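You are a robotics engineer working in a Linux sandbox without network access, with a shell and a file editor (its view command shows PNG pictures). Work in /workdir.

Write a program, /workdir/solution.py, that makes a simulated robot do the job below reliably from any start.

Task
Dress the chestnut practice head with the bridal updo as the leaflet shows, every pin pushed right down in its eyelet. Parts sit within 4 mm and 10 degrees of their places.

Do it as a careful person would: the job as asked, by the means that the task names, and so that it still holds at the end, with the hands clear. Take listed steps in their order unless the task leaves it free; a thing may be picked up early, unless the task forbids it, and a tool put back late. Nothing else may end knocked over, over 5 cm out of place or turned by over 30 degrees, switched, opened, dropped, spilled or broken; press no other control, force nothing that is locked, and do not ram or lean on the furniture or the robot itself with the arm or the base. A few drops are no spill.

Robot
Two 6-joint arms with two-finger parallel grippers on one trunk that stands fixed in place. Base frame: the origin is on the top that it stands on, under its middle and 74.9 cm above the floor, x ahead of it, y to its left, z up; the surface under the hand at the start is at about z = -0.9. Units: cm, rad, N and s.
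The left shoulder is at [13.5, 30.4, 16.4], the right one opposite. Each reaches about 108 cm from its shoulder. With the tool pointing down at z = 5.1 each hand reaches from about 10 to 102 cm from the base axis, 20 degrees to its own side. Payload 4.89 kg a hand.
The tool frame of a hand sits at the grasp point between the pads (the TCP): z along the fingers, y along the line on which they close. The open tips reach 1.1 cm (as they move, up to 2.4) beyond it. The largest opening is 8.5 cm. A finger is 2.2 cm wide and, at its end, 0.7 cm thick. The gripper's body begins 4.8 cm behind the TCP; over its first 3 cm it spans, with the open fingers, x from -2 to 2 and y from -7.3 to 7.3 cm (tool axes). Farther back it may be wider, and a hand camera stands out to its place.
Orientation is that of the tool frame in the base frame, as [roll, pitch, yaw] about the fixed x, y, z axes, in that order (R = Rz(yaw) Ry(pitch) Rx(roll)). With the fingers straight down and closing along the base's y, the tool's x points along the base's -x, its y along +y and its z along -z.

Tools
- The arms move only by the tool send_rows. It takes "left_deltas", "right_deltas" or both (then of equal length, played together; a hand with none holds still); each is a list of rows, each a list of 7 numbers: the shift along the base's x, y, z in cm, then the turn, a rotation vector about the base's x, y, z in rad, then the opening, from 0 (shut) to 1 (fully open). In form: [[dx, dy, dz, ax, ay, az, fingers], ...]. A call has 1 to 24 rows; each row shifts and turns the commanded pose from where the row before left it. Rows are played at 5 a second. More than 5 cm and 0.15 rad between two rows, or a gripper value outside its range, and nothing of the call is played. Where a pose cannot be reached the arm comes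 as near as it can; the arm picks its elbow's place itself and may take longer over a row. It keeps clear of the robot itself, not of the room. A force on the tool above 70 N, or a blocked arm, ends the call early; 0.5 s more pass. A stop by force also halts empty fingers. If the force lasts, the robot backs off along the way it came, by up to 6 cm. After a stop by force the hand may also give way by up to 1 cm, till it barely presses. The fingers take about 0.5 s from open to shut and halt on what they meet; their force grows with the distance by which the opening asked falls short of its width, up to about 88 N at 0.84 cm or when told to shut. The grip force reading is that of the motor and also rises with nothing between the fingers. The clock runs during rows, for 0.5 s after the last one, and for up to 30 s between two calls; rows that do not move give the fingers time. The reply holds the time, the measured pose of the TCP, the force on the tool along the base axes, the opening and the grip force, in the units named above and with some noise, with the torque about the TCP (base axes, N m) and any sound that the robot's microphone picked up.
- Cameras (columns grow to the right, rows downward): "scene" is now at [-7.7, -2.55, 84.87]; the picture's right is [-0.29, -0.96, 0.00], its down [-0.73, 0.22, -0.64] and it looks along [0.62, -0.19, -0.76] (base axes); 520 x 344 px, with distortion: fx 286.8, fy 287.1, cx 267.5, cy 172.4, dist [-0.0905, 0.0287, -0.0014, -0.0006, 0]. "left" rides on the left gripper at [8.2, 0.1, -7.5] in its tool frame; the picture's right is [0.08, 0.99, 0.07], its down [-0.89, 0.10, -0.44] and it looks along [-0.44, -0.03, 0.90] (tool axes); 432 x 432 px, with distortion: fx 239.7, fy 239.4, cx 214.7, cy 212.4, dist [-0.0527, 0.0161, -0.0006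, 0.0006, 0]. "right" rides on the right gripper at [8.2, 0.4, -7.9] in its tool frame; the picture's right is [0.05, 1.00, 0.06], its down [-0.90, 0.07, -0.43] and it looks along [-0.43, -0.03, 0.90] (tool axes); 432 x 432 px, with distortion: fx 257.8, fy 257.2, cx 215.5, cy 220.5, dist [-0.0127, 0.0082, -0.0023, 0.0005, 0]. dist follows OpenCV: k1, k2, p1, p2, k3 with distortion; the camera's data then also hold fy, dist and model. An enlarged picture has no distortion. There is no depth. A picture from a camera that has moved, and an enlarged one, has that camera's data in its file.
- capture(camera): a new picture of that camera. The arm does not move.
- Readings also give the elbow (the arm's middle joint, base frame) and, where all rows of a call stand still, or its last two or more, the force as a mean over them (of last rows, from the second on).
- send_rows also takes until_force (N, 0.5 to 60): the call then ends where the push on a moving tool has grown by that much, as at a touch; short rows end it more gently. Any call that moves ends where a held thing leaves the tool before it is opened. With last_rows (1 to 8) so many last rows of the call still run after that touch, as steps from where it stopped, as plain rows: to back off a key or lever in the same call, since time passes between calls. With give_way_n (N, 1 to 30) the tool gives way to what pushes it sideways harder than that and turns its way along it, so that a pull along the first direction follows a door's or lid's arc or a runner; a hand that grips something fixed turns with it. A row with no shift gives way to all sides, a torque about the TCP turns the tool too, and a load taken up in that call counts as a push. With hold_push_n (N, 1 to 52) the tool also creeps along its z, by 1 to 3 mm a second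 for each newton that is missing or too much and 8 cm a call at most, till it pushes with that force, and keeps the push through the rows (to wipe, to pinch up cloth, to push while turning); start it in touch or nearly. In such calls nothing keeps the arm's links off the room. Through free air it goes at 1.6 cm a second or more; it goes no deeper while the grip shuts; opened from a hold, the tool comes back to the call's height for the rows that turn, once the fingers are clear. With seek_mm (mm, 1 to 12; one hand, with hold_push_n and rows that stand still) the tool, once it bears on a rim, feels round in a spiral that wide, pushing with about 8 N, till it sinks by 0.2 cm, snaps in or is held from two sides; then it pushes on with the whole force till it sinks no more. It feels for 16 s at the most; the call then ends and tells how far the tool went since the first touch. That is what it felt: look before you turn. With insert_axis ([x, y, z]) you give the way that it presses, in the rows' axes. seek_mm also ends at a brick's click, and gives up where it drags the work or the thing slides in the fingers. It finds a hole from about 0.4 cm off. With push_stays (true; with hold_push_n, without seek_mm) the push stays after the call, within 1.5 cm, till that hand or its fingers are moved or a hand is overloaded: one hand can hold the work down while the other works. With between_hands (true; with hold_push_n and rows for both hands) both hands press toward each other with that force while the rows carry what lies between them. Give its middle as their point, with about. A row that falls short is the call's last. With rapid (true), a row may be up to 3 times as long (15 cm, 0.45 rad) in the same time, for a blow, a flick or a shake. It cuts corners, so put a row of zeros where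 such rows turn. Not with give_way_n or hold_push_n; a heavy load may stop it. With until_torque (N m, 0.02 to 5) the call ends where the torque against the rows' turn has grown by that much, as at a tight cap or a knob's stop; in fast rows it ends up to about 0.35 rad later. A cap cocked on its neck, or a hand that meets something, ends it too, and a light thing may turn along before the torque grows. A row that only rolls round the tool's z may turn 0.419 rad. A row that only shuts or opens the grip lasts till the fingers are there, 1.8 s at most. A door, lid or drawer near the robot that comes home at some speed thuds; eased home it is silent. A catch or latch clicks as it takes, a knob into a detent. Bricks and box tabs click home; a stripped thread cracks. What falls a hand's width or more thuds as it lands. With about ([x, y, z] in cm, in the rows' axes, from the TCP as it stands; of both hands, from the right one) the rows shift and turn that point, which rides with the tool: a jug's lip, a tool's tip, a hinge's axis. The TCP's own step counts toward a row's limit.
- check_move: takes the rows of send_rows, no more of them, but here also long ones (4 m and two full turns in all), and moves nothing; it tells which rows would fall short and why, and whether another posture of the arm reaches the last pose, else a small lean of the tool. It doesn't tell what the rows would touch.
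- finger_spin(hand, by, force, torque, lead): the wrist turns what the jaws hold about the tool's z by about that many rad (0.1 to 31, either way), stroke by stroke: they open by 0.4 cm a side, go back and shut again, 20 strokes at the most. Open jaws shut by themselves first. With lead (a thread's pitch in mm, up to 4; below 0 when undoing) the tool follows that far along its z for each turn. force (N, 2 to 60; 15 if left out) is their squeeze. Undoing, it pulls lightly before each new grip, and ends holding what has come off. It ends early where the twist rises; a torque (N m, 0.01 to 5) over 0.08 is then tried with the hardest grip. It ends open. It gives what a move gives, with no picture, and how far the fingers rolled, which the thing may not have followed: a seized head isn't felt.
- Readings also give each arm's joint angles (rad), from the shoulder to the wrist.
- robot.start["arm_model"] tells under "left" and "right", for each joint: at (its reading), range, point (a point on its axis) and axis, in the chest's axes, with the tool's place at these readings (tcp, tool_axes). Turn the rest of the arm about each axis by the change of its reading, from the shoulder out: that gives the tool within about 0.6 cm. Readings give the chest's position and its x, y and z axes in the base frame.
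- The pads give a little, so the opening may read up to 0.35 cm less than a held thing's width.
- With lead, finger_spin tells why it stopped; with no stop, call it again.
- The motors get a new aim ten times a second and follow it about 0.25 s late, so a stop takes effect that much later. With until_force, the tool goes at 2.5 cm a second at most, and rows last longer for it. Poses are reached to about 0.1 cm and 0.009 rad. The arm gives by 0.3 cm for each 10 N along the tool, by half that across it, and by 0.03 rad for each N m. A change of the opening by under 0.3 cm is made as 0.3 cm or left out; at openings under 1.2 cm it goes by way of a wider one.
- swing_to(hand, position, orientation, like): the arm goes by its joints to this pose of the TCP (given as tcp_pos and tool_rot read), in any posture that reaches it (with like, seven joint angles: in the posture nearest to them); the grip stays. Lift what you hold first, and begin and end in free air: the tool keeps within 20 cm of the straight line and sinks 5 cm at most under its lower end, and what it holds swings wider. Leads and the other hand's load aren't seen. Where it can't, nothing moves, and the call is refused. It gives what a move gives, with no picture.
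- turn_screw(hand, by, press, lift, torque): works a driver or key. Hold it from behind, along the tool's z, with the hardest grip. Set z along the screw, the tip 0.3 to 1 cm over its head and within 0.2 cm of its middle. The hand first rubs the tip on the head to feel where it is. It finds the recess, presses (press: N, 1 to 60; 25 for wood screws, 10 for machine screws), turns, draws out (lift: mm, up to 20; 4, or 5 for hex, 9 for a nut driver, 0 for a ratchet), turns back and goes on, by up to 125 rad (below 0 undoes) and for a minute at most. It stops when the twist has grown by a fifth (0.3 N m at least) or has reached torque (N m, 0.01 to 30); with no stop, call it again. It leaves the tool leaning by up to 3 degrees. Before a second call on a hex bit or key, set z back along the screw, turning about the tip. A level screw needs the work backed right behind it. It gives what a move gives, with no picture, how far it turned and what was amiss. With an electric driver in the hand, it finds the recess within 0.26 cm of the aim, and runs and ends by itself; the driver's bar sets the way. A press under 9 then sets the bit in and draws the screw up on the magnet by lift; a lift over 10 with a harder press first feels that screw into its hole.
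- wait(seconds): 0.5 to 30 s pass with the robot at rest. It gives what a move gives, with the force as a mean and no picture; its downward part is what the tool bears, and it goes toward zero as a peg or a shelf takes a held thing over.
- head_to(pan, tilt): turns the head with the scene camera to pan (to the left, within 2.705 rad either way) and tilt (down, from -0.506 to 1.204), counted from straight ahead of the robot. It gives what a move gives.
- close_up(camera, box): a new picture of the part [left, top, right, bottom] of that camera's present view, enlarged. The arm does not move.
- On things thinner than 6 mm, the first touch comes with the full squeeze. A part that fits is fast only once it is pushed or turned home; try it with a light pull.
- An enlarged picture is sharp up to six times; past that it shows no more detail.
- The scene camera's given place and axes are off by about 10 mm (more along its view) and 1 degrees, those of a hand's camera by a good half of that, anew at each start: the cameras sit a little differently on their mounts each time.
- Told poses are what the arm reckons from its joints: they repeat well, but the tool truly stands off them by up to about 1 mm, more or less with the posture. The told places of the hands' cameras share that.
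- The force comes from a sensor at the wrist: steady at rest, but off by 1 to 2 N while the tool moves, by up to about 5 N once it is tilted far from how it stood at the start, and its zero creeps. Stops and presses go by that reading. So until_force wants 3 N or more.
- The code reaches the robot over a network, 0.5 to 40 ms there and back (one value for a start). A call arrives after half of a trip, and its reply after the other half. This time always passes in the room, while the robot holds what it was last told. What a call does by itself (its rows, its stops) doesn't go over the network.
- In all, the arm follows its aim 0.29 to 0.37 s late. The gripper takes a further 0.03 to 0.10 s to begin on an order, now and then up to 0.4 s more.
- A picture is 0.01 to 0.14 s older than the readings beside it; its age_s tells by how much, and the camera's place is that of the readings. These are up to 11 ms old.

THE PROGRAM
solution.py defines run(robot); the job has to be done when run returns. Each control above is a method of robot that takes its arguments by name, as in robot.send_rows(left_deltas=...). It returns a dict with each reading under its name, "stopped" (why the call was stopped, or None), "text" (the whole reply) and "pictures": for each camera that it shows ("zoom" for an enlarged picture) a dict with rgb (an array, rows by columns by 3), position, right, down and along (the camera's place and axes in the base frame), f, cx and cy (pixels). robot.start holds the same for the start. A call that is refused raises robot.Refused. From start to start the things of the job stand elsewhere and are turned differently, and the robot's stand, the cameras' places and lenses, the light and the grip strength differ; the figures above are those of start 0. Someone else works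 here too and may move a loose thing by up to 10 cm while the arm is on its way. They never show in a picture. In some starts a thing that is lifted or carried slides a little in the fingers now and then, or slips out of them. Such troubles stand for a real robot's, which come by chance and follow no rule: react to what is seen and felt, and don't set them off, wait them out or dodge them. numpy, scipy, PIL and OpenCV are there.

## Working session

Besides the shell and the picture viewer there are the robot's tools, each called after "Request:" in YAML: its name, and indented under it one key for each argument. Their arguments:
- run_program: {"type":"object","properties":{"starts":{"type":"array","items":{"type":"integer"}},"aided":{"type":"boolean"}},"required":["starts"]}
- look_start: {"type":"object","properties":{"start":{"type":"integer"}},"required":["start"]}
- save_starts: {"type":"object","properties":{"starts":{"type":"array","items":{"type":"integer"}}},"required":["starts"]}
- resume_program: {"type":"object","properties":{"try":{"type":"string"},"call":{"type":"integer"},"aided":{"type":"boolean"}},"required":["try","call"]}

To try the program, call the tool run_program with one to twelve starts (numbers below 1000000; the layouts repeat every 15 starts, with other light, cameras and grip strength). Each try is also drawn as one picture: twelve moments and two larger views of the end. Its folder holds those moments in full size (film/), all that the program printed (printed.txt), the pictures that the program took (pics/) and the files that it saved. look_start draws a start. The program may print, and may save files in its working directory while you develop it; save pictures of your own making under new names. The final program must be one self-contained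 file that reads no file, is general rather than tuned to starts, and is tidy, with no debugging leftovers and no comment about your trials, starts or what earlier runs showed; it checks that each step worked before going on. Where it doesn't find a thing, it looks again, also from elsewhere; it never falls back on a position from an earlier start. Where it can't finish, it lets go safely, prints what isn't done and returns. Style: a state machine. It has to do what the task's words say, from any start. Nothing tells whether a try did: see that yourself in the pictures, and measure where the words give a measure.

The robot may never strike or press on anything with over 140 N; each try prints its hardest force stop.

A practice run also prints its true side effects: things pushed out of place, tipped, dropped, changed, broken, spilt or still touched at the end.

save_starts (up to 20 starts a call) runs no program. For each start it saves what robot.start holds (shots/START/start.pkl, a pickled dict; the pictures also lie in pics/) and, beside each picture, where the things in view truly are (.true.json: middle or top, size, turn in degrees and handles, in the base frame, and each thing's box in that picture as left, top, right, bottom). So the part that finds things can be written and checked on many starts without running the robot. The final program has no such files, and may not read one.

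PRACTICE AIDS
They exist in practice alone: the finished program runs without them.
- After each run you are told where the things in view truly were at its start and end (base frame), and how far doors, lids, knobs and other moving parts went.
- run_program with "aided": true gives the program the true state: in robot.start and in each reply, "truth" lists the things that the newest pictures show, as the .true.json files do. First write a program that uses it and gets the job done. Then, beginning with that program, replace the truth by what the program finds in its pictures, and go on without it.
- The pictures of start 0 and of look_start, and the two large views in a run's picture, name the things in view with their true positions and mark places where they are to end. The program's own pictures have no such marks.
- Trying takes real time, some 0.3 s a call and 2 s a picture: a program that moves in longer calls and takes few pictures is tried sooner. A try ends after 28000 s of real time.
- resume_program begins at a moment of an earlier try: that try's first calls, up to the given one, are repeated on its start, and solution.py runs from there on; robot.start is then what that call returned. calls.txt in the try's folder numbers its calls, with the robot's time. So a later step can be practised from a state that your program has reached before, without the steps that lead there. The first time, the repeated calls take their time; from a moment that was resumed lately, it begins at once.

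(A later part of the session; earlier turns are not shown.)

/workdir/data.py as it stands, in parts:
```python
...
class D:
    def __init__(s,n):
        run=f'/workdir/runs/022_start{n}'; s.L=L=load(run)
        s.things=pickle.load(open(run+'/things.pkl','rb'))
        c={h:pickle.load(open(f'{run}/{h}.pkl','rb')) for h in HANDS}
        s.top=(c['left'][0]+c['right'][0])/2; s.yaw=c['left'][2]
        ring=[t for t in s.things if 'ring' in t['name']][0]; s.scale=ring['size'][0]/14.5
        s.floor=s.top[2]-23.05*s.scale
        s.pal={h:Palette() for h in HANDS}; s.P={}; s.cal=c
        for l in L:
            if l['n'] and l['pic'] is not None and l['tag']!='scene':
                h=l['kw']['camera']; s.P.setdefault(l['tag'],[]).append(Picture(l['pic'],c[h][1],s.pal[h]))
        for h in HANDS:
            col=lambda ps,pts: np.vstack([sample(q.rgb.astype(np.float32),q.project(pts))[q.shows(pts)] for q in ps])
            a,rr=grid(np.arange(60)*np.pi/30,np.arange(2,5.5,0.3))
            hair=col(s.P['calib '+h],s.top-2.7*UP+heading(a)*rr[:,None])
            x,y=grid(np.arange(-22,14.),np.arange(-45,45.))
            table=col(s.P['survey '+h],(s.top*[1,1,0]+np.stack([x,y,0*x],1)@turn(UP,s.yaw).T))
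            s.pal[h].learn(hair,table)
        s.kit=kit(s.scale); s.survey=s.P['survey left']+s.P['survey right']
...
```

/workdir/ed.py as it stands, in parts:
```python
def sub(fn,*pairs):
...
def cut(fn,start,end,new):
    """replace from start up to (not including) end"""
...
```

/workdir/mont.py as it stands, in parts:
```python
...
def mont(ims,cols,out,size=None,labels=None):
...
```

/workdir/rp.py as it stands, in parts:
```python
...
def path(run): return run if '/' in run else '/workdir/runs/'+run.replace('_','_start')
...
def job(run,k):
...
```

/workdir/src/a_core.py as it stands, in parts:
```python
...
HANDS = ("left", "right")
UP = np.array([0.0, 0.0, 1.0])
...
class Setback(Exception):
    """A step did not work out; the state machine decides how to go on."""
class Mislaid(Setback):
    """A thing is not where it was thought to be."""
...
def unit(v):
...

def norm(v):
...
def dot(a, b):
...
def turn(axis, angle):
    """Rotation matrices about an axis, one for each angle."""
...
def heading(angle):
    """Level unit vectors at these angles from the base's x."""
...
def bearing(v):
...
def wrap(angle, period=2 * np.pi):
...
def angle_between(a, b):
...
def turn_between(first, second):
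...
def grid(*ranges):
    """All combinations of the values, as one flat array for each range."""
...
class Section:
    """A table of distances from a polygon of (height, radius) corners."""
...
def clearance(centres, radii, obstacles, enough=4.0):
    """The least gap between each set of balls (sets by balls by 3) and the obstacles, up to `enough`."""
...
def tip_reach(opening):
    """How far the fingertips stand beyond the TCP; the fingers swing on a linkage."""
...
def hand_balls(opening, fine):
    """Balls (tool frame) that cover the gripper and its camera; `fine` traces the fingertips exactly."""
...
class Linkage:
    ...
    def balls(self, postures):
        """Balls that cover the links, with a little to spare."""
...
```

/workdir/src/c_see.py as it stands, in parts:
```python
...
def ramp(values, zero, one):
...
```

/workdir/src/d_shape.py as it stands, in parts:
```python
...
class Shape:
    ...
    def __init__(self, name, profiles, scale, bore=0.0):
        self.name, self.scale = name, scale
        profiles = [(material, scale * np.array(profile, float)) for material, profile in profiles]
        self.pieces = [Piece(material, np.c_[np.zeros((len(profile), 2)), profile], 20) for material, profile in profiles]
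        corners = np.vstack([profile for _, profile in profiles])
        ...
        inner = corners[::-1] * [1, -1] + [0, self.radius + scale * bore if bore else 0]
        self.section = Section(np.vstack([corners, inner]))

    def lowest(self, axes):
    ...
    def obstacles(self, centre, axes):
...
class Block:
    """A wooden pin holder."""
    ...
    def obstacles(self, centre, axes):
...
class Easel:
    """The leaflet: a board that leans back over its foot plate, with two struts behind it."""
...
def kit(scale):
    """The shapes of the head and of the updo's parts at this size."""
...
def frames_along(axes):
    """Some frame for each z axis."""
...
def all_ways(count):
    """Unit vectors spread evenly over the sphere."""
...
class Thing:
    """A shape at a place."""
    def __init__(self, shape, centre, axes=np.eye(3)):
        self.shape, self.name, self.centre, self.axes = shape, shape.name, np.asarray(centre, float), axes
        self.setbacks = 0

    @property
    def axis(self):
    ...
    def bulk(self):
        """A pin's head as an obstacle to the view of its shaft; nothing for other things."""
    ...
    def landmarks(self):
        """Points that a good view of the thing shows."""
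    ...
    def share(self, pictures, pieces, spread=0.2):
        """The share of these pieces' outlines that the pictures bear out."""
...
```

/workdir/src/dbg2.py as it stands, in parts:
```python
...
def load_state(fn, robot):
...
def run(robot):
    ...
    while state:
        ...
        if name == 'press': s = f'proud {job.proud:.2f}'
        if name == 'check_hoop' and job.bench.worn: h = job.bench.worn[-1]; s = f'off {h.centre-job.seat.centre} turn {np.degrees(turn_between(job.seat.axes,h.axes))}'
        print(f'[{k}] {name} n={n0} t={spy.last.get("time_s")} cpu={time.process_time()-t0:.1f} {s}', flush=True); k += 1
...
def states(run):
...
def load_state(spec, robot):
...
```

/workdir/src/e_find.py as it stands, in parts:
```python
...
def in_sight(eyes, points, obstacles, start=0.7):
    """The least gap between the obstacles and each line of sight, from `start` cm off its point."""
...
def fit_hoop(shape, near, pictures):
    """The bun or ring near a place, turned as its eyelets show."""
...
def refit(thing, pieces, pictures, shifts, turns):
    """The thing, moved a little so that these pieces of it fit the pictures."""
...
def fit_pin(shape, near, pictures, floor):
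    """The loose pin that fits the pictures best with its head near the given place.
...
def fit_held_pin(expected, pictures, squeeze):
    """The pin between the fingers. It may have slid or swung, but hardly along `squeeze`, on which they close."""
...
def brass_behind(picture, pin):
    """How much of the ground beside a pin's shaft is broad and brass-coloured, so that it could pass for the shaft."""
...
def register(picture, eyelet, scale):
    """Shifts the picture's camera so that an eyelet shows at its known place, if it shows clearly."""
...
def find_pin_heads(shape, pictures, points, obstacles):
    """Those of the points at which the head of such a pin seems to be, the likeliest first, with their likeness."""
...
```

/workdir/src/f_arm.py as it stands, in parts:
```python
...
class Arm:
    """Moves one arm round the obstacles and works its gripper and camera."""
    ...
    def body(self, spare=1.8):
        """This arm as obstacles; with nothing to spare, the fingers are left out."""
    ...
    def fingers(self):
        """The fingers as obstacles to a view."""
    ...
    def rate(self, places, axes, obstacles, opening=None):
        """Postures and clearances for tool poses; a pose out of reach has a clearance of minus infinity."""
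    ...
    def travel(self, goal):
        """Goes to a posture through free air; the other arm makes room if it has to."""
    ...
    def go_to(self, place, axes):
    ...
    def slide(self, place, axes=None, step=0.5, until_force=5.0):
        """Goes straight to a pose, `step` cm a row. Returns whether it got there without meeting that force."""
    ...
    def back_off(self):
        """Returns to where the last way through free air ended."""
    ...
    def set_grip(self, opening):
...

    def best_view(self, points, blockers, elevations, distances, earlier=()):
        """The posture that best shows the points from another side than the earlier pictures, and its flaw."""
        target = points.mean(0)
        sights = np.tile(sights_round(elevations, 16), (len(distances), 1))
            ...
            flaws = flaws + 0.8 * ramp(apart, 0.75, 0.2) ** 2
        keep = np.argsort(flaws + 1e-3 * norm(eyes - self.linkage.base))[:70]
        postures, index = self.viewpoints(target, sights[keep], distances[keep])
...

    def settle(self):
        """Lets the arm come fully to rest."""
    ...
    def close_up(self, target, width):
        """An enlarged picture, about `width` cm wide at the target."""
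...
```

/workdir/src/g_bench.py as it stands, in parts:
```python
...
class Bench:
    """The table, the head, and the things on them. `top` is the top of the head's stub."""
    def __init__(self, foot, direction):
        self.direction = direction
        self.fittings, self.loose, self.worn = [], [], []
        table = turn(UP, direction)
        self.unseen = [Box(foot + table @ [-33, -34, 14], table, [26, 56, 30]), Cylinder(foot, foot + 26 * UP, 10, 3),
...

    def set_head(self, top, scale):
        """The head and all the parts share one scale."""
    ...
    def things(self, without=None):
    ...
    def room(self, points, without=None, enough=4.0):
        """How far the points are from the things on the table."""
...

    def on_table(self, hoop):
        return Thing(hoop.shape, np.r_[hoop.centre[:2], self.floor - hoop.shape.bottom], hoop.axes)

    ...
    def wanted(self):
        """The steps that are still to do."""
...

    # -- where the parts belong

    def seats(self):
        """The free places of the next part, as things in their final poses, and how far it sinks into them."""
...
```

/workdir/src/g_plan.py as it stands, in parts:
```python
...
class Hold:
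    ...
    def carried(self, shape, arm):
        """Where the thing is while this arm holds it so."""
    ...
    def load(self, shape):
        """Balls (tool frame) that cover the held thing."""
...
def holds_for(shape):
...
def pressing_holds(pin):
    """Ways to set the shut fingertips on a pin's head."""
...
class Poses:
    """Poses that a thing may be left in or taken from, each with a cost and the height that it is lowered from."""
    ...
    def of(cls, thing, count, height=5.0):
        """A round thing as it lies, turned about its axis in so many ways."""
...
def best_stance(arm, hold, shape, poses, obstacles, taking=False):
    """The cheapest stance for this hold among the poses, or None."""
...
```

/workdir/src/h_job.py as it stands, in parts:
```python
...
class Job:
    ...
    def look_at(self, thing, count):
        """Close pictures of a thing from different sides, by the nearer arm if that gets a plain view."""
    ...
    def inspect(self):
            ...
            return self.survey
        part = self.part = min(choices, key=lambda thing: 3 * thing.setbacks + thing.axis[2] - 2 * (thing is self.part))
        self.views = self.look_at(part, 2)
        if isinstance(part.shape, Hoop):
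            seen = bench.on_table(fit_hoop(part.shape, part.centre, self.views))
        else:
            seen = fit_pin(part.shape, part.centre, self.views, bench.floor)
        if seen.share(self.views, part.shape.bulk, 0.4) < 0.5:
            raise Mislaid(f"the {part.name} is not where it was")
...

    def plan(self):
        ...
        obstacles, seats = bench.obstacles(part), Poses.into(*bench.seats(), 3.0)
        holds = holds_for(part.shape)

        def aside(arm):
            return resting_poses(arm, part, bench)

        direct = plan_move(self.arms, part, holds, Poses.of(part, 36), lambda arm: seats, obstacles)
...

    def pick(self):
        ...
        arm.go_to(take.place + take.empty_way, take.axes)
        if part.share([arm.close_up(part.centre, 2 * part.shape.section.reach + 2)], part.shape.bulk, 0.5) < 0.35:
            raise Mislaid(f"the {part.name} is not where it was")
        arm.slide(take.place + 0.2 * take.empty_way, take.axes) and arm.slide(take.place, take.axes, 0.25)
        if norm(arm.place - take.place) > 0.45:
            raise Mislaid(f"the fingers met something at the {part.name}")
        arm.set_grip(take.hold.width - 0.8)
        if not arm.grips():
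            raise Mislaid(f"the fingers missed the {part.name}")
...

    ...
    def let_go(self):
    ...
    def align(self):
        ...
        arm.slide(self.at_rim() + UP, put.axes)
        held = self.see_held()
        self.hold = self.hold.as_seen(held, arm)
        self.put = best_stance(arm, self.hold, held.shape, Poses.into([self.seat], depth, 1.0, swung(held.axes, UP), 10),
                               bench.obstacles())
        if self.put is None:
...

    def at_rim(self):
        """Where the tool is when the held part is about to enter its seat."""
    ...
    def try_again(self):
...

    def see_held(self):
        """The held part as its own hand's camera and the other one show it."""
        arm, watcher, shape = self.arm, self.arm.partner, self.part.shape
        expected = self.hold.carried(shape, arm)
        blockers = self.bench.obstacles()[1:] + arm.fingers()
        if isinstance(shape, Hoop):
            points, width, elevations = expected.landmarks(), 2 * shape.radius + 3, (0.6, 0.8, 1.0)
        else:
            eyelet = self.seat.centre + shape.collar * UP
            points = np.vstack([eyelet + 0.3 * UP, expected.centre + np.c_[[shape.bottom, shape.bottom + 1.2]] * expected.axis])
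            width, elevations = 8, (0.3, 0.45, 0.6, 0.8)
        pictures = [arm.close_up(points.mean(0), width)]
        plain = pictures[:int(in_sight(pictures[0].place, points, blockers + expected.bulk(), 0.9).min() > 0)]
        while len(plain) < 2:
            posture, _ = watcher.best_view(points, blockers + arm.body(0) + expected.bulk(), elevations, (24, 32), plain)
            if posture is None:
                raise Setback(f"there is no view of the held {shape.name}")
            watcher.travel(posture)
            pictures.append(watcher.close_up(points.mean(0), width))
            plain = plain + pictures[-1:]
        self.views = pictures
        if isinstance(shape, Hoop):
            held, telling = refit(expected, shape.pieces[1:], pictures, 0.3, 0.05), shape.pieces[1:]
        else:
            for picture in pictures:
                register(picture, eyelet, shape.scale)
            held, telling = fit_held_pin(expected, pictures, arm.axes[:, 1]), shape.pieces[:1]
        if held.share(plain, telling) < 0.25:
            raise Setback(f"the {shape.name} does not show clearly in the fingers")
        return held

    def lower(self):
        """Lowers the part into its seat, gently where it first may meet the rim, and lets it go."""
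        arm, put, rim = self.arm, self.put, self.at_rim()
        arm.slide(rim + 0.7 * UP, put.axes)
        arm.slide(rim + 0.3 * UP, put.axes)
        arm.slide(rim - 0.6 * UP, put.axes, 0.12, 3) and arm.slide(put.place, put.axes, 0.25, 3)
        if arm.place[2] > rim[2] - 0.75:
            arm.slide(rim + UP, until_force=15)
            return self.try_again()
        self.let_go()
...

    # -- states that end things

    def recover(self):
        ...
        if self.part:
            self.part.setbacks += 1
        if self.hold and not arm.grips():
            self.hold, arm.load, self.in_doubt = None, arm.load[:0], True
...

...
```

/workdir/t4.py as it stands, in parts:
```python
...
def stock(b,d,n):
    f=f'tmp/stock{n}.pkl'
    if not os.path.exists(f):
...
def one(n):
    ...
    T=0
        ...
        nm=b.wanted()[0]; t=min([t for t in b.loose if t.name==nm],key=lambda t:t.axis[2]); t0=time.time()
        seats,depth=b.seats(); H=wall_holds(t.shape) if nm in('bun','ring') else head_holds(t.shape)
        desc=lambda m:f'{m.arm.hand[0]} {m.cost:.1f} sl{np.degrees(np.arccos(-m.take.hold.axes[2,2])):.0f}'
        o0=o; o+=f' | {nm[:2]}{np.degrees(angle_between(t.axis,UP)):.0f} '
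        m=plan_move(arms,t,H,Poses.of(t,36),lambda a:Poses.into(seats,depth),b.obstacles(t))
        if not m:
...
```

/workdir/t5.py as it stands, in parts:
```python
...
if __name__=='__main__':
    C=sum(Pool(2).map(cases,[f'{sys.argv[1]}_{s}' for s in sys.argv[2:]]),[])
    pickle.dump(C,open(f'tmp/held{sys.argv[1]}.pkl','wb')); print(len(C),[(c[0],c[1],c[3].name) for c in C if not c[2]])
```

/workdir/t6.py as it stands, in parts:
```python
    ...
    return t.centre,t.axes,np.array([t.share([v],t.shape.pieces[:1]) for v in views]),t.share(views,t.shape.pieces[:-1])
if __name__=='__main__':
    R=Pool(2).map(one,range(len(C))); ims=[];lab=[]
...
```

View /workdir/tmp/a.png

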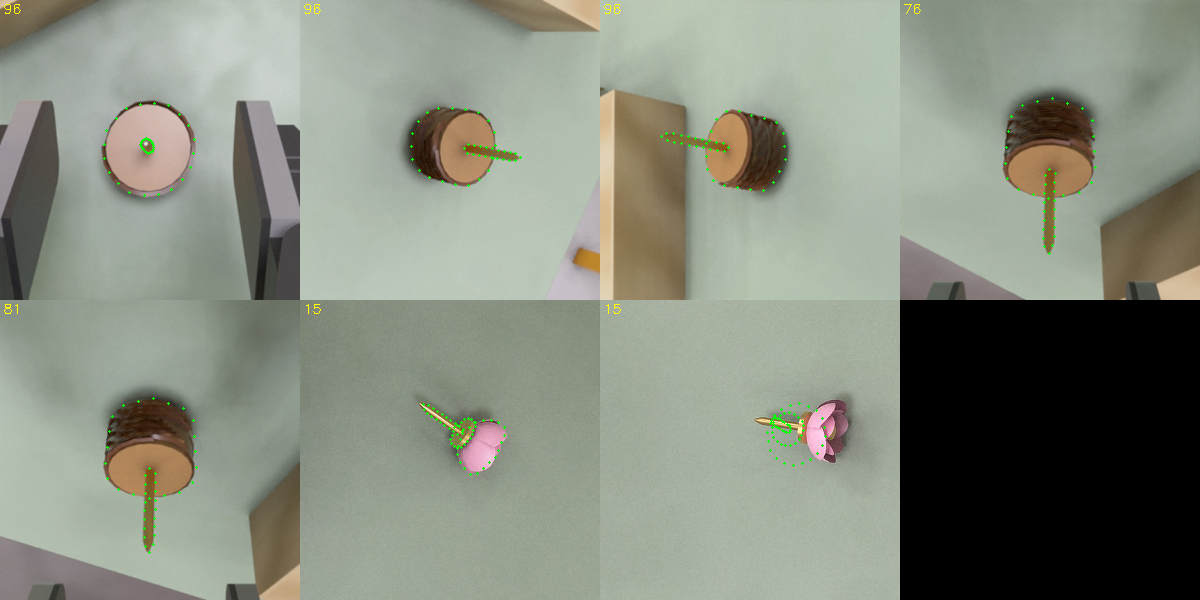

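```bash
cd /workdir && cat > e1.py <<'E'
from ed import *
sub('d_shape.py','''        self.setbacks = 0
''','')
sub('f_arm.py','''    def best_view(self, points, blockers, elevations, distances, earlier=()):
        """The posture that best shows the points from another side than the earlier pictures, and its flaw."""
''','''    def best_view(self, points, blockers, elevations, distances, earlier=(), spoilt=()):
        """The posture that best shows the points, and its flaw.

        It looks from another side than the earlier pictures, and against another background than the spoilt ones.
        """
''','''        keep = np.argsort(flaws''','''        for picture in spoilt:
            flaws = flaws + 0.8 * ramp(np.abs(wrap(bearing(sights) - bearing(target - picture.place))), 0.35, 0.2)
        keep = np.argsort(flaws''')
sub('g_bench.py','''self.fittings, self.loose, self.worn = [], [], []
''','''self.fittings, self.loose, self.worn, self.trouble_spots = [], [], [], []
''','''    def on_table(''','''    def troubles(self, thing):
        """How often something has gone wrong with a part that lay where this one lies."""
        return sum(norm(spot - thing.centre) < 2 for spot in self.trouble_spots)

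    def on_table(''','''    # -- where the parts belong
''','''    def locate(self, part, pictures):
        """The loose part as close pictures of it show it; a pin may have rolled a little."""
        if isinstance(part.shape, Hoop):
            return self.on_table(fit_hoop(part.shape, part.centre, pictures))
        points = part.centre + np.stack(grid(*[np.arange(-3.2, 3.3, 0.4)] * 2, np.arange(-1.6, 1.3, 0.4)), 1)
        points = points[(points[:, 2] > self.floor + 0.4) & (self.room(points, part, 1.0) > 0.3)]
        heads = find_pin_heads(part.shape, pictures, points, self.obstacles(part)[1:]) or [(part.centre, 0)]
        near, _ = max(heads, key=lambda head: head[1] - 0.08 * norm(head[0] - part.centre))
        return fit_pin(part.shape, near, pictures, self.floor)

    # -- where the parts belong
''')
cut('g_bench.py','    def seats(self):',None,'''    def hoop_seat(self, name):
        below = {"bun": 0.7, "ring": 2.2}[name] * self.scale
        return Thing(self.kit[name], self.top - below * UP, turn(UP, self.direction + np.pi / 2))

    def bearer(self, name):
        """The worn thing whose eyelets take such a pin."""
        return self.head if name == "rose" else self.worn[0 if name == "curl" else 1]

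    def vacant(self, eyelets):
        return np.array([all(norm((eyelet - pin.centre)[:2]) > 1.5 for pin in self.worn[2:]) for eyelet in eyelets])

    def seats(self):
        """The free places of the next part, as things in their final poses, and how far it sinks into them."""
        shape = self.kit[self.wanted()[0]]
        if isinstance(shape, Hoop):
            return [self.hoop_seat(shape.name)], {"bun": 2.4, "ring": 4.25}[shape.name] * self.scale
        eyelets = self.bearer(shape.name).landmarks()
        if shape.name in ("pearl", "blossom"):
            square = np.abs(wrap(bearing(eyelets - self.top) - self.direction, np.pi / 2)) < np.pi / 8
            eyelets = eyelets[square == (shape.name == "pearl")]
        return [Thing(shape, eyelet - shape.collar * UP) for eyelet in eyelets[self.vacant(eyelets)]], shape.collar - shape.bottom

    def correction(self, seat):
        """The level shift that brings a pin's eyelet, and the bun or ring with it, to its proper place, if that pays."""
        hoop = self.bearer(seat.name)
        if self.vacant(hoop.landmarks()).sum() < 4:
            return np.zeros(3)
        shift = min((self.hoop_seat(hoop.name).landmarks() - seat.centre) * [1, 1, 0], key=norm)
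        return min(norm(shift), 0.6) * unit(shift) * (norm(shift) > 0.22)

    def move_worn(self, hoop, seen):
        """Takes note of where a worn hoop truly is; its pins go with it."""
        for pin in self.worn[2:]:
            if self.bearer(pin.name) is hoop:
                pin.centre = seen.centre + (pin.centre - hoop.centre) @ hoop.axes @ seen.axes.T
        hoop.centre, hoop.axes = seen.centre, seen.axes
''')
sub('d_shape.py','''        self.section = Section(np.vstack([corners, inner]))
''','''        self.section, self.landmarks = Section(np.vstack([corners, inner])), np.zeros((1, 3))
''')
sub('h_job.py','3 * thing.setbacks + thing.axis[2]','3 * bench.troubles(thing) + thing.axis[2]',
'''        if isinstance(part.shape, Hoop):
            seen = bench.on_table(fit_hoop(part.shape, part.centre, self.views))
        else:
            seen = fit_pin(part.shape, part.centre, self.views, bench.floor)
''','''        seen = bench.locate(part, self.views)
''','''        holds = holds_for(part.shape)

''','''        holds = holds_for(part.shape)
        for hold in holds:
            hold.cost += self.random.uniform(0, 4 * bench.troubles(part))

''','''        if part.share([arm.close_up(part.centre, 2 * part.shape.section.reach + 2)], part.shape.bulk, 0.5) < 0.35:
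            raise Mislaid(f"the {part.name} is not where it was")
''','''        picture = arm.close_up(part.centre, 2 * part.shape.section.reach + 2)
        if part.share([picture], part.shape.bulk, 0.5) < 0.35 / (1 + 3 * self.bench.troubles(part)):
            raise Setback(f"the {part.name} seems to have moved")
''','''        arm.set_grip(take.hold.width - 0.8)
''','''        arm.set_grip(take.hold.width - (0.9 * part.shape.radius if part.name == "curl" else 0.8))
        arm.settle()
''','''            self.part.setbacks += 1
''','''            self.bench.trouble_spots.append(self.part.centre)
''')
cut('h_job.py','    def see_held(self):','    # -- states that end things','''    def see_held(self):
        """The held part as its own hand's camera and the other one show it; after a miss it takes a view more."""
        arm, watcher, shape = self.arm, self.arm.partner, self.part.shape
        expected = self.hold.carried(shape, arm)
        blockers = self.bench.obstacles()[1:] + arm.fingers() + expected.bulk()
        if isinstance(shape, Hoop):
            points, width, elevations = expected.landmarks(), 2 * shape.radius + 3, (0.6, 0.8, 1.0)
        else:
            eyelet = self.seat.centre + shape.collar * UP
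            points = np.vstack([eyelet + 0.3 * UP, expected.centre + np.c_[[shape.bottom, shape.bottom + 1.2]] * expected.axis])
            width, elevations = 8, (0.3, 0.45, 0.6, 0.8)
        picture, plain, partial, spoilt = arm.close_up(points.mean(0), width), [], [], []
        if in_sight(picture.place, points, blockers, 0.9).min() < 0:
            picture, partial = None, [picture]
        while len(plain) < 2 + min(self.misses, 1):
            if picture is None:
                posture, _ = watcher.best_view(points, blockers + arm.body(0), elevations, (24, 32), plain, spoilt)
                if posture is None:
                    raise Setback(f"there is no view of the held {shape.name}")
                watcher.travel(posture)
                picture = watcher.close_up(points.mean(0), width)
            confusing = isinstance(shape, Pin) and len(spoilt) < 3 and brass_behind(picture, expected) > 0.13
            (spoilt if confusing else plain).append(picture)
            picture = None
        self.views = partial + plain
        if isinstance(shape, Hoop):
            held, telling = refit(expected, shape.pieces[1:], self.views, 0.3, 0.05), shape.pieces[1:]
        else:
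            for picture in self.views:
                register(picture, eyelet, shape.scale)
            held, telling = fit_held_pin(expected, self.views, arm.axes[:, 1]), shape.pieces[:-1]
        return held if held.share(plain, telling) > 0.25 / (1 + self.misses) else None

    def lower(self):
        """Lowers the part into its seat and lets it go. A pin that is half in can pull its bun or ring into place."""
        arm, put, rim, is_pin = self.arm, self.put, self.at_rim(), isinstance(self.part.shape, Pin)
        arm.slide(rim + 0.7 * UP, put.axes)
        arm.slide(rim + 0.3 * UP, put.axes)
        arm.slide(rim - 0.9 * UP, put.axes, 0.12, 3)
        if arm.place[2] > rim[2] - 0.75:
            arm.slide(rim + UP, until_force=15)
            return self.try_again()
        shift = self.bench.correction(self.seat) if is_pin else np.zeros(3)
        if shift.any():
            arm.slide(arm.place + shift, put.axes, 0.1, 3)
        arm.slide(np.r_[arm.place[:2], put.place[2]], put.axes, 0.25, 3)
        self.let_go()
        self.bench.worn.append(self.seat)
        return self.press if is_pin and not shift.any() else self.check_hoop

    def check_hoop(self):
        """Finds the bun or ring on the head, newly put on or moved; its eyelets are the seats of the pins."""
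        bench, is_new = self.bench, isinstance(self.seat.shape, Hoop)
        hoop = self.seat if is_new else bench.bearer(self.seat.name)
        eyelets = list(itertools.compress(hoop.shape.pieces[1:], bench.vacant(hoop.landmarks())))
        self.views = self.look_at(hoop, 2)
        seen = refit(hoop, eyelets, self.views, [0.3, 0.3, 0.3 * is_new], [0.05 * is_new, 0.05 * is_new, 0.05])
        if seen.share(self.views, eyelets) > 0.3:
            bench.move_worn(hoop, seen)
        elif is_new:
            bench.worn.pop()
            raise Mislaid(f"the {hoop.name} is not on the head")
        return self.inspect if is_new else self.press

    def press(self):
        """Pushes the pin right down with the shut fingertips; where they stop tells whether it is home."""
        arm, seat, bench = self.arm, self.seat, self.bench
        stances = [best_stance(arm, hold, seat.shape, Poses.of(seat, 24, 2.5), bench.obstacles(seat))
                   for hold in pressing_holds(seat.shape)]
        stance = min(filter(None, stances), key=lambda s: s.hold.cost + s.cost + norm(turn_between(arm.axes, s.axes)))
        arm.set_grip(0)
        arm.go_to(stance.place + stance.loaded_way, stance.axes)
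        for force in (6, 25, 6):
            arm.slide(stance.place - (0.5 + 0.04 * force) * UP, stance.axes, 0.2, force)
            self.proud = arm.place[2] - stance.place[2]
            arm.back_off()
            if self.proud < 0.15 and force < 10:
                break
        if not -0.6 < self.proud < 0.35:
            bench.worn.pop()
            raise Mislaid(f"the {seat.name} is not in its eyelet")
        return self.inspect

''')
sub('h_job.py','''        held = self.see_held()
''','''        held = self.see_held()
        if held is None:
            return self.try_again()
''')
sub('dbg2.py',"h = job.bench.worn[-1]; s = f'off {h.centre-job.seat.centre} turn {np.degrees(turn_between(job.seat.axes,h.axes))}'",
"h = job.seat if isinstance(job.seat.shape, Hoop) else job.bench.bearer(job.seat.name); q = job.bench.hoop_seat(h.name); s = f'{h.name} off {h.centre-q.centre} turn {np.degrees(turn_between(q.axes,h.axes))}'")
E
python e1.py
cat > t9.py <<'E'
from rp import *
import sys
from multiprocessing import Pool
def one(run):
    S=states(path(run)); o=[];N=0
    for k,(name,n,b) in S.items():
        if name=='plan' and S[k-1][0]=='inspect':
            j=load_state(b,None)[0]; j0=load_state(S[k-1][2],None)[0]
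            if isinstance(j.part.shape,Hoop): continue
            p0=j0.bench.loose[j.bench.loose.index(j.part)]; t=j0.bench.locate(p0,j.views); N+=1
            if norm(t.centre-j.part.centre)>.12 or angle_between(t.axis,j.part.axis)>.1: o.append(f'{run} {k} {t.name} old {j.part.centre} {j.part.axis} new {t.centre} {t.axis} {np.array([t.share([v],t.shape.bulk,.4) for v in j.views])}')
    return '\n'.join(o+[f'{run} {N}'])
if __name__=='__main__':
    for o in Pool(2).imap(one,[f'{sys.argv[1]}_{s}' for s in sys.argv[2:]]): print(o)
E
python t9.py 027 15 17 18 22 26 27
```

```text
027_15 51 blossom old [95.11 20.13  0.2 ] [ 0.9  -0.42  0.08] new [95.15 20.15  0.02] [ 0.91 -0.41  0.02] [0.97 0.98]
027_15 56 blossom old [68.11 18.07  0.1 ] [0.44 0.85 0.31] new [68.1  18.08  0.22] [0.38 0.82 0.44] [0.87 0.98]
027_15 86 blossom old [62.04  3.48  1.3 ] [0.56 0.34 0.76] new [62.29  4.07  0.16] [0.71 0.69 0.09] [0.98 0.9 ]
027_15 22
027_17 22
027_18 18
027_22 25
027_26 17
027_27 13
```

```bash
cd /workdir && sed -i "s/H=wall_holds(t.shape) if nm in('bun','ring') else head_holds(t.shape)/H=holds_for(t.shape)/; s/Poses.into(seats,depth)/Poses.into(seats,depth,3.0)/g" t4.py && time python t4.py
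```

```text
15 stock 0.0s missing [] | bl91 ENDS LAY l 16.1 sl91 > l 3.4 sl40 up0.6 | cu179 LAY r 9.4 sl160 > r 2.9 sl50 up0.1 | cu179 LAY r 8.0 sl150 > r 3.0 sl50 up0.1 | cu178 LAY r 7.4 sl150 > r 3.1 sl50 up0.1 | cu89 ENDS LAY r 14.6 sl89 > r 3.6 sl40 up1.0 T=25
17 stock 0.0s missing [] | cu180 LAY r 7.7 sl160 > r 2.1 sl50 up0.1 | cu179 LAY r 7.5 sl160 > r 2.0 sl40 up0.1 | cu179 LAY r 7.1 sl140 > r 2.8 sl50 up0.7 | cu178 LAY r 6.4 sl120 > r 2.3 sl30 up0.1 | cu91 r 13.0 sl80 up1.9 T=28
18 stock 0.0s missing [] | cu92 r 7.0 sl80 up0.1 | cu86 LAY r 6.4 sl120 > r 3.4 sl30 up1.5 T=16
19 stock 0.0s missing [] | cu179 LAY r 7.4 sl140 > r 2.2 sl50 up0.1 | cu178 LAY r 11.0 sl160 > r 2.2 sl50 up0.1 | cu177 FAIL [96.4  1.1  0.4] [ 0.  0. -1.] | cu177 FAIL [91.1  3.8  0.4] [-0.  0. -1.] | cu177 LAY r 8.2 sl150 > r 3.7 sl50 up1.1 T=18
21 stock 0.0s missing [] | bl2 FAIL [79.1 46.9  3.8] [ 0. -0.  1.] | cu179 FAIL [101.8 -36.1   0.3] [ 0. -0. -1.] | cu178 LAY r 5.8 sl150 > r 2.3 sl50 up0.1 | cu175 FAIL [86.9  4.6  0.2] [ 0.   0.1 -1. ] | cu92 r 6.6 sl60 up1.9 T=21
22 stock 0.0s missing [] | cu179 LAY r 7.4 sl150 > r 2.9 sl50 up0.1 | cu177 LAY r 8.6 sl150 > r 3.0 sl50 up0.1 | cu177 LAY r 9.1 sl120 > r 3.4 sl40 up0.6 | cu172 LAY r 8.7 sl160 > r 3.9 sl50 up1.0 | cu171 LAY r 8.5 sl160 > r 4.0 sl50 up1.0 | ro74 LAY r 4.7 sl80 > r 2.9 sl30 up0.6 T=32
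23 stock 0.0s missing [] | bl68 ENDS FAIL [75.9 33.6  0.3] [-0.9 -0.1  0.4] | cu180 LAY r 8.7 sl150 > r 2.1 sl40 up0.1 | cu95 r 5.6 sl70 up1.2 | cu93 r 6.9 sl70 up1.2 T=15
24 stock 0.0s missing [] | pe87 l 5.3 sl50 up0.7 | cu177 LAY r 7.6 sl150 > r 2.2 sl50 up0.1 | cu177 LAY r 7.6 sl150 > r 2.2 sl50 up0.1 | cu177 LAY r 7.2 sl150 > r 2.4 sl40 up0.1 | cu168 FAIL [92.4 -9.1  0.5] [ 0.2  0.  -1. ] | cu165 LAY r 5.5 sl140 > r 3.6 sl50 up1.2 T=23
25 stock 0.0s missing [] | cu92 l 6.9 sl60 up0.1 | cu89 LAY r 4.2 sl80 > r 3.5 sl30 up1.6 | cu82 ENDS FAIL [85.2 11.2  0.8] [-0.1  1.   0.1] T=14
26 stock 0.0s missing [] | bl71 l 7.3 sl50 up0.7 | cu178 LAY r 7.0 sl150 > r 2.0 sl40 up0.1 | cu146 LAY r 7.4 sl150 > r 2.0 sl40 up0.1 | cu93 LAY r 6.5 sl100 > r 2.2 sl50 up0.1 | cu85 LAY r 8.0 sl130 > r 2.8 sl40 up0.7 T=18
27 stock 0.0s missing [] | bl179 LAY l 9.6 sl120 > l 2.4 sl30 up0.1 | cu178 LAY r 7.7 sl150 > l 2.4 sl50 up0.1 | cu177 LAY r 6.6 sl140 > r 2.1 sl40 up0.1 | cu177 LAY r 7.0 sl160 > r 2.3 sl50 up0.1 | cu175 LAY r 7.4 sl150 > l 3.0 sl30 up0.7 | cu174 LAY r 7.5 sl160 > r 3.1 sl40 up0.1 T=31
28 stock 0.0s missing [] | pe179 LAY l 10.2 sl160 > l 4.9 sl40 up0.3 | cu180 LAY r 9.1 sl140 > r 2.3 sl30 up0.6 | cu178 LAY r 8.3 sl120 > r 3.0 sl50 up0.1 | cu146 LAY r 7.0 sl150 > r 3.2 sl50 up0.6 | cu90 r 13.7 sl80 up1.5 | ro74 l 6.9 sl70 up0.8 T=24
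real	2m16.388s
user	4m22.712s
sys	0m6.861s
```

```bash
cd /workdir && cat > maps.py <<'E'
from data import *
def bench(n):
    run=f'/workdir/runs/022_start{n}'
    c={h:pickle.load(open(f'{run}/{h}.pkl','rb')) for h in HANDS}; things=pickle.load(open(run+'/things.pkl','rb'))
    top=(c['left'][0]+c['right'][0])/2; scale=[t for t in things if 'ring' in t['name']][0]['size'][0]/14.5
    b=Bench(top*[1,1,0],c['left'][2]); b.set_head(top,scale)
    T=[Thing(Block(s) if nm=='holder' else Easel(s) if nm=='leaflet' else b.kit[nm],c,a) for nm,c,a,s in pickle.load(open(f'tmp/stock{n}.pkl','rb'))]
    b.unseen=[]; b.fittings=[t for t in T if t.name in('holder','leaflet')]; b.loose=T[len(b.fittings):]
    class R: start=pickle.load(open(run+'/log00.pkl','rb'))[4]
    arms=[Arm(R,h,b.obstacles) for h in HANDS] if not isinstance(R.start['pictures']['left']['rgb'],bytes) else None
    if arms is None:
        for p in R.start['pictures'].values(): p['rgb']=cv2.imdecode(np.frombuffer(p['rgb'],np.uint8),1)
        arms=[Arm(R,h,b.obstacles) for h in HANDS]
    arms[0].partner,arms[1].partner=arms[::-1]
    return b,arms
def topmap(b,marks=(),k=5,extra=()):
    im=np.full((85*k,130*k,3),255,np.uint8); px=lambda p:np.stack([(62-p[...,1])*k,(112-p[...,0])*k],-1).astype(np.int32)
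    col=dict(head=(60,60,130),leaflet=(200,200,200),holder=(120,190,230),bun=(50,80,160),ring=(140,170,210),pearl=(200,120,0),blossom=(220,0,220),curl=(0,0,0),rose=(0,0,255))
    for t in b.things():
        for pc in t.shape.pieces[:1] if not isinstance(t.shape,Pin) else t.shape.pieces:
            d=pc.discs; s=t.centre+(d[:,None,:3]+d[:,None,3:]*heading(np.arange(16)*np.pi/8)).reshape(-1,3)@t.axes.T
            cv2.fillConvexPoly(im,cv2.convexHull(px(s)),col[t.name])
        if t.name=='holder': cv2.putText(im,'%.0f'%t.shape.size[2],tuple(px(t.centre).tolist()),0,.4,(0,90,0))
    for m in marks: cv2.circle(im,tuple(px(np.array(m)).tolist()),3*k,(0,200,0),2)
    for c,r in extra: cv2.circle(im,tuple(px(c).tolist()),int(r*k),(255,100,0),1)
    for y in (-42,42): cv2.line(im,tuple(px(np.array([27,y])).tolist()),tuple(px(np.array([32,y])).tolist()),(0,0,0),3)
    return im
FAILS={19:[(96.4,1.1),(91.1,3.8)],21:[(79.1,46.9),(101.8,-36.1),(86.9,4.6)],23:[(75.9,33.6)],24:[(92.4,-9.1)],25:[(85.2,11.2)],28:[]}
if __name__=='__main__':
    mont([topmap(bench(n)[0],m) for n,m in FAILS.items()],3,'tmp/a.png',(520,340),[str(n) for n in FAILS])
    for n in FAILS: b,_=bench(n); print(n,b.top.round(1),round(b.scale,2))
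E
python maps.py
```

```text
19 [82.3 12.7 22.6] 1.0
21 [80.5 11.  24.3] 1.08
23 [77.8 16.8 23.6] 1.06
24 [75.7 18.1 23.6] 1.04
25 [75.3 16.5 21.8] 0.96
28 [76.7  4.4 21.2] 0.94
```

View /workdir/tmp/a.png

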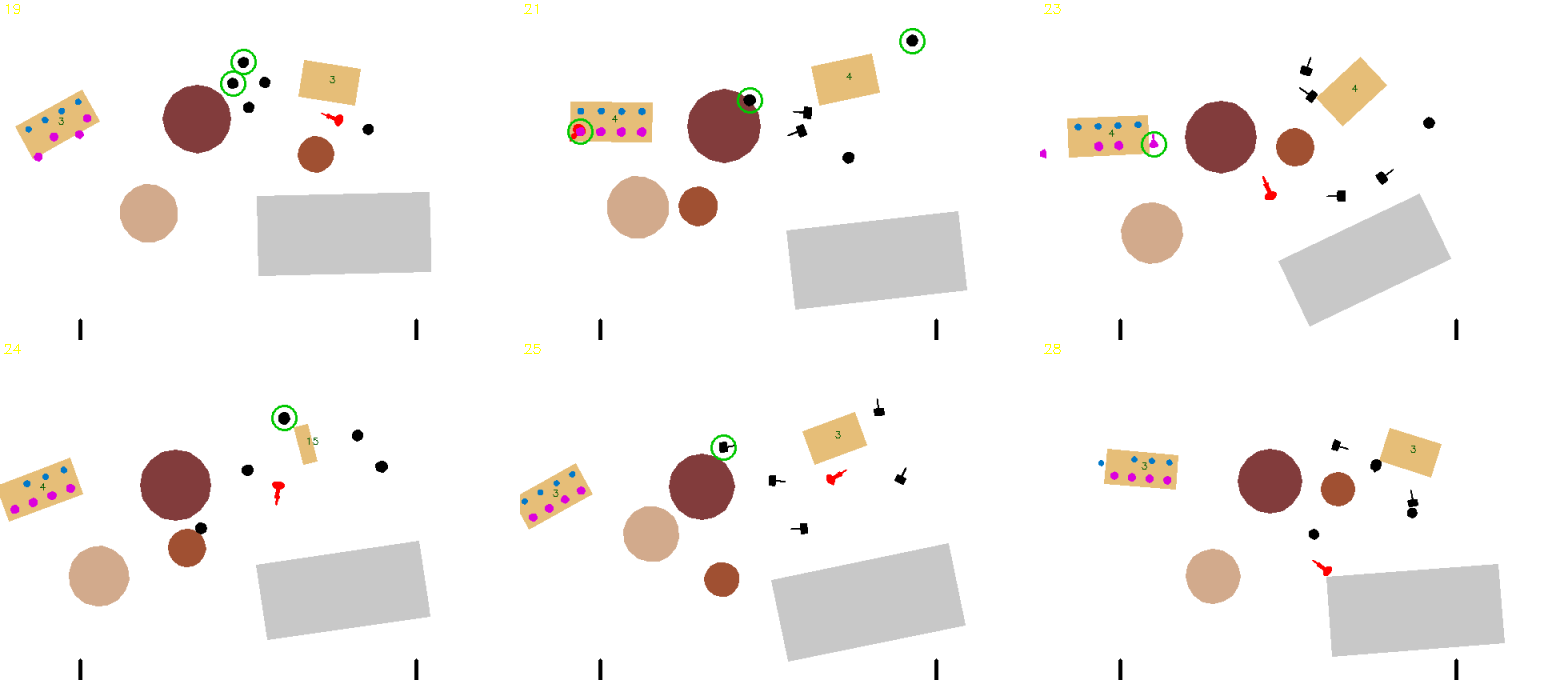

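```bash
cd /workdir && cat > t10.py <<'E'
from maps import *
np.set_printoptions(precision=2,suppress=True,linewidth=200)
b,arms=bench(21)
print({k:np.round(v,2).tolist() for k,v in arms[1].robot.start['arm_model']['right'].items()}); print(vars(arms[1].linkage))
print([(t['name'],t['middle']) for t in pickle.load(open('runs/022_start21/things.pkl','rb')) if 'rose' in t['name']])
for n,ms in FAILS.items():
    b,arms=bench(n); b.loose=[t for t in b.loose if t.name in('rose',) or any(norm(t.centre[:2]-m)<1 for m in ms)]
    b.worn=[b.hoop_seat('bun'),b.hoop_seat('ring')]
    for t in b.loose:
        if t.name!='curl': continue
        W=all_ways(3000); W=W[W[:,2]<0.1]; i,r=grid(np.arange(len(W)),np.arange(24)*np.pi/12); A=frames_along(W)[i]@turn(UP,r)
        w=2*t.shape.radius+.6; P=t.centre+.3*UP-A[:,:,2]*(tip_reach(w)-.3); obs=[o for o in b.obstacles(t) if not isinstance(o,Turned) or o.reach>4]
        for a in arms:
            q,g=a.rate(P,A,obs,w); ok=g>.1
            print(n,t.centre,a.hand,'reach',np.isfinite(g).sum(),'free',ok.sum(),end=' ')
            if ok.any(): print('tilt',np.degrees(np.arccos(-A[ok,2,2])).round()[[0,-1]],'closing tilt',np.percentile(np.degrees(np.arcsin(abs(A[ok,2,1]))),[0,50,100]).round(),'yaw',np.percentile(q[ok,4],[0,100]),end='')
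            print()
E
python t10.py
```

```text
Traceback (most recent call last):
  File "/workdir/t10.py", line 4, in <module>
    print({k:np.round(v,2).tolist() for k,v in arms[1].robot.start['arm_model']['right'].items()}); print(vars(arms[1].linkage))
             ~~~~~~~~^^^^^
numpy._core._exceptions._UFuncOutputCastingError: Cannot cast ufunc 'multiply' output from dtype('float64') to dtype('bool') with casting rule 'same_kind'
```

```bash
cd /workdir && sed -i 's/np.round(v,2).tolist()/np.round(np.array(v,float),2).tolist()/' t10.py && python t10.py
```

```text
{'at': [0.42, -0.19, 0.0, 1.42, 1.23, 1.57, 0.42], 'range': [[-2.97, 2.97], [-1.66, 1.95], [0.0, 0.0], [0.03, 2.86], [-1.15, 4.76], [-2.97, 2.97], [-3.05, 3.05]], 'point': [[6.0, -42.0, 0.0], [0.4, -29.39, 0.0], [0.4, -29.39, 0.0], [-1.57, -44.59, 41.75], [32.22, -29.6, 54.79], [27.07, -17.99, 54.79], [36.21, -13.93, 44.79]], 'axis': [[0.0, 0.0, 1.0], [-0.41, 0.91, 0.0], [0.0, 0.0, 0.0], [-0.41, 0.91, 0.0], [0.41, -0.91, 0.0], [-0.91, -0.41, 0.0], [-0.0, 0.0, -1.0]], 'slides': [0.0, 0.0, 0.0, 0.0, 0.0, 0.0, 0.0], 'tcp': [36.21, -13.93, 30.59], 'tool_axes': [[-1.0, -0.0, 0.0], [-0.0, 1.0, 0.0], [-0.0, 0.0, -1.0]]}
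{'base': array([  6.01, -41.98,  16.4 ]), 'upper_side': np.float64(13.79753940506776), 'fore_side': np.float64(0.7038930509161614), 'wrist_side': np.float64(13.397118100636524), 'upper': np.float64(42.503409570908694), 'fore': np.float64(39.198287463169365), 'wrist': np.float64(10.001262156902925), 'tool': np.float64(24.199898000000005)}Traceback (most recent call last):
  File "/workdir/t10.py", line 5, in <module>
    print([(t['name'],t['middle']) for t in pickle.load(open('runs/022_start21/things.pkl','rb')) if 'rose' in t['name']])
                      ~^^^^^^^^^^
KeyError: 'middle'
```

```bash
cd /workdir && sed -i "s/(t\['name'\],t\['middle'\])/t/; 4d" t10.py && python t10.py
```

```text
[{'name': 'rose pin', 'centre': [89.8, -20.2, 4.0], 'size': [3.2, 3.2, 6.3], 'yaw': -61.0, 'tilt': 0, 'foot_top_z': [0.8, 7.1]}]
19 [91.15  3.8   0.44] left reach 9317 free 0 
19 [91.15  3.8   0.44] right reach 7806 free 0 
19 [96.36  1.14  0.42] left reach 6724 free 0 
19 [96.36  1.14  0.42] right reach 6193 free 0 
21 [86.94  4.6   0.22] left reach 10744 free 0 
21 [86.94  4.6   0.22] right reach 9205 free 0 
21 [101.82 -36.07   0.32] left reach 0 free 0 
21 [101.82 -36.07   0.32] right reach 8248 free 0 
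24 [92.37 -9.06  0.45] left reach 6055 free 0 
24 [92.37 -9.06  0.45] right reach 9682 free 0 
25 [85.16 11.17  0.81] left reach 12229 free 4 tilt [63. 14.] closing tilt [ 3.  4. 11.] yaw [-0.93 -0.01]
25 [85.16 11.17  0.81] right reach 8477 free 0 
```

```bash
cd /workdir && cat > t10.py <<'E'
from maps import *
np.set_printoptions(precision=2,suppress=True,linewidth=200)
def solve(self,places,axes,flip):
        tool_z = axes[..., 2]
        wrist = places - self.tool * tool_z - self.base
        swing = bearing(wrist) - np.arcsin(np.clip(self.wrist_side / norm(wrist[..., :2]), -1, 1))
        out, side = heading(swing), heading(swing + np.pi / 2)
        link = unit(np.cross(tool_z, side))*(-1 if flip else 1)
        end = wrist - self.wrist * link
        r, h = dot(end, out), end[..., 2]
        elbow = np.arccos(np.clip((r * r + h * h - self.upper ** 2 - self.fore ** 2) / (2 * self.upper * self.fore), -1, 1))
        shoulder = np.arctan2(r, h) - np.arctan2(self.fore * np.sin(elbow), self.upper + self.fore * np.cos(elbow))
        pitch = shoulder + elbow - np.arctan2(-link[..., 2], dot(link, out)); pitch=(pitch+1.3)%(2*np.pi)-1.3
        yaw=np.arcsin(np.clip(dot(tool_z, side), -1, 1))
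        q = np.stack([swing, shoulder, elbow, pitch, np.pi-yaw if flip else yaw, np.arctan2(dot(axes[..., 1], link), -dot(axes[..., 0], link))], -1)
        return q,(elbow>.15)&(pitch>-1.05)&(pitch<4.66)&(abs(yaw)<1.3)
if __name__=='__main__':
 for n,ms in FAILS.items():
    b,arms=bench(n); b.loose=[t for t in b.loose if any(norm(t.centre[:2]-m)<1 for m in ms)]
    b.worn=[b.hoop_seat('bun'),b.hoop_seat('ring')]
    for t in b.loose:
        if t.name!='curl': continue
        W=all_ways(3000); W=W[W[:,2]<0.1]; i,r=grid(np.arange(len(W)),np.arange(24)*np.pi/12); A=frames_along(W)[i]@turn(UP,r)
        w=2*t.shape.radius+.6; P=t.centre+.5*UP-A[:,:,2]*(tip_reach(w)-.3); obs=[o for o in b.obstacles(t) if not isinstance(o,Turned) or o.reach>4.4]
        c,rad=hand_balls(w,True); g=clearance(P[:,None]+c@A.transpose(0,2,1),rad+.3*(rad>0),obs); P,A=P[g>.1],A[g>.1]
        print(n,t.centre,'hand free',len(P),'leaflet',b.fittings[0].shape.width)
        for a in arms:
          for flip in (0,1):
            q,ok=solve(a.linkage,P,A,flip); q=q[ok]
            if not len(q): continue
            L,R=a.linkage.balls(q); gl=clearance(L,R,b.fittings[0].obstacles(),9); g=clearance(L,R,obs,9); k=g.argmax()
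            print('   ',a.hand,flip,'reach',len(q),'best leaflet gap %.1f'%gl.max(),'best gap %.1f'%g.max(),'free',(g>.7).sum(),q[k],'z',A[ok][k][:,2],'ball',clearance(L[k][:,None],np.zeros(1),obs,20).__sub__(R).argmin())
E
python t10.py
```

```text
19 [91.15  3.8   0.44] hand free 1127 leaflet 43
    left 0 reach 26 best leaflet gap 9.0 best gap -2.7 free 0 [-0.52  1.39  0.6   2.48  1.02  2.08] z [ 0.64  0.62 -0.46] ball 25
    right 0 reach 209 best leaflet gap -1.5 best gap -1.5 free 0 [ 0.26  1.14  0.82  2.38  0.34 -1.03] z [ 0.29  0.43 -0.86] ball 15
    right 1 reach 4 best leaflet gap -3.8 best gap -3.8 free 0 [ 0.23  1.24  0.55 -0.33  2.67 -0.32] z [ 0.64  0.62 -0.46] ball 13
19 [96.36  1.14  0.42] hand free 3846 leaflet 43
    left 0 reach 282 best leaflet gap 9.0 best gap -1.2 free 0 [-0.05  1.43  0.42  2.08 -1.06 -1.87] z [ 0.07 -0.88 -0.47] ball 32
    right 0 reach 450 best leaflet gap -3.5 best gap -3.5 free 0 [0.25 1.2  0.79 2.6  0.25 2.93] z [ 0.48  0.37 -0.79] ball 14
    right 1 reach 2 best leaflet gap -5.7 best gap -5.7 free 0 [ 0.3   1.38  0.25 -0.44  3.11  0.03] z [ 0.83  0.29 -0.48] ball 13
21 [86.94  4.6   0.22] hand free 73 leaflet 43
    right 0 reach 15 best leaflet gap -0.3 best gap -0.3 free 0 [ 0.19  1.1   1.01  2.5   0.7  -1.07] z [ 0.16  0.69 -0.71] ball 7
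21 [101.82 -36.07   0.32] hand free 4713 leaflet 43
    right 0 reach 1404 best leaflet gap -1.7 best gap -1.7 free 0 [-0.11  1.09  1.04  2.76  0.12 -0.26] z [ 0.6   0.06 -0.8 ] ball 7
    right 1 reach 23 best leaflet gap -4.3 best gap -4.3 free 0 [-0.1   1.16  0.71 -0.2   3.07 -0.  ] z [ 0.88 -0.01 -0.47] ball 7
24 [92.37 -9.06  0.45] hand free 1055 leaflet 41
    left 0 reach 157 best leaflet gap 9.0 best gap -5.6 free 0 [-0.35  1.27  0.53  2.23 -0.2   0.61] z [ 0.32 -0.33 -0.89] ball 22
    left 1 reach 2 best leaflet gap 9.0 best gap -6.0 free 0 [-0.37  1.34  0.34 -0.36  3.25  0.09] z [ 0.78 -0.43 -0.45] ball 23
    right 0 reach 82 best leaflet gap 0.0 best gap 0.0 free 0 [ 0.34  1.17  0.71  2.15 -0.45  1.29] z [ 0.37 -0.33 -0.87] ball 13
25 [85.16 11.17  0.81] hand free 1607 leaflet 45
    left 0 reach 104 best leaflet gap 9.0 best gap 5.0 free 9 [ 0.03  1.36  0.33  1.04 -0.87 -0.85] z [-0.37 -0.78 -0.51] ball 5
    right 0 reach 263 best leaflet gap -0.6 best gap -0.6 free 0 [ 0.31  1.09  1.05  2.73  0.53 -0.9 ] z [ 0.3   0.63 -0.72] ball 7
    right 1 reach 4 best leaflet gap -4.8 best gap -4.8 free 0 [ 0.29  1.25  0.54 -0.37  2.53 -0.45] z [ 0.49  0.74 -0.45] ball 12
```

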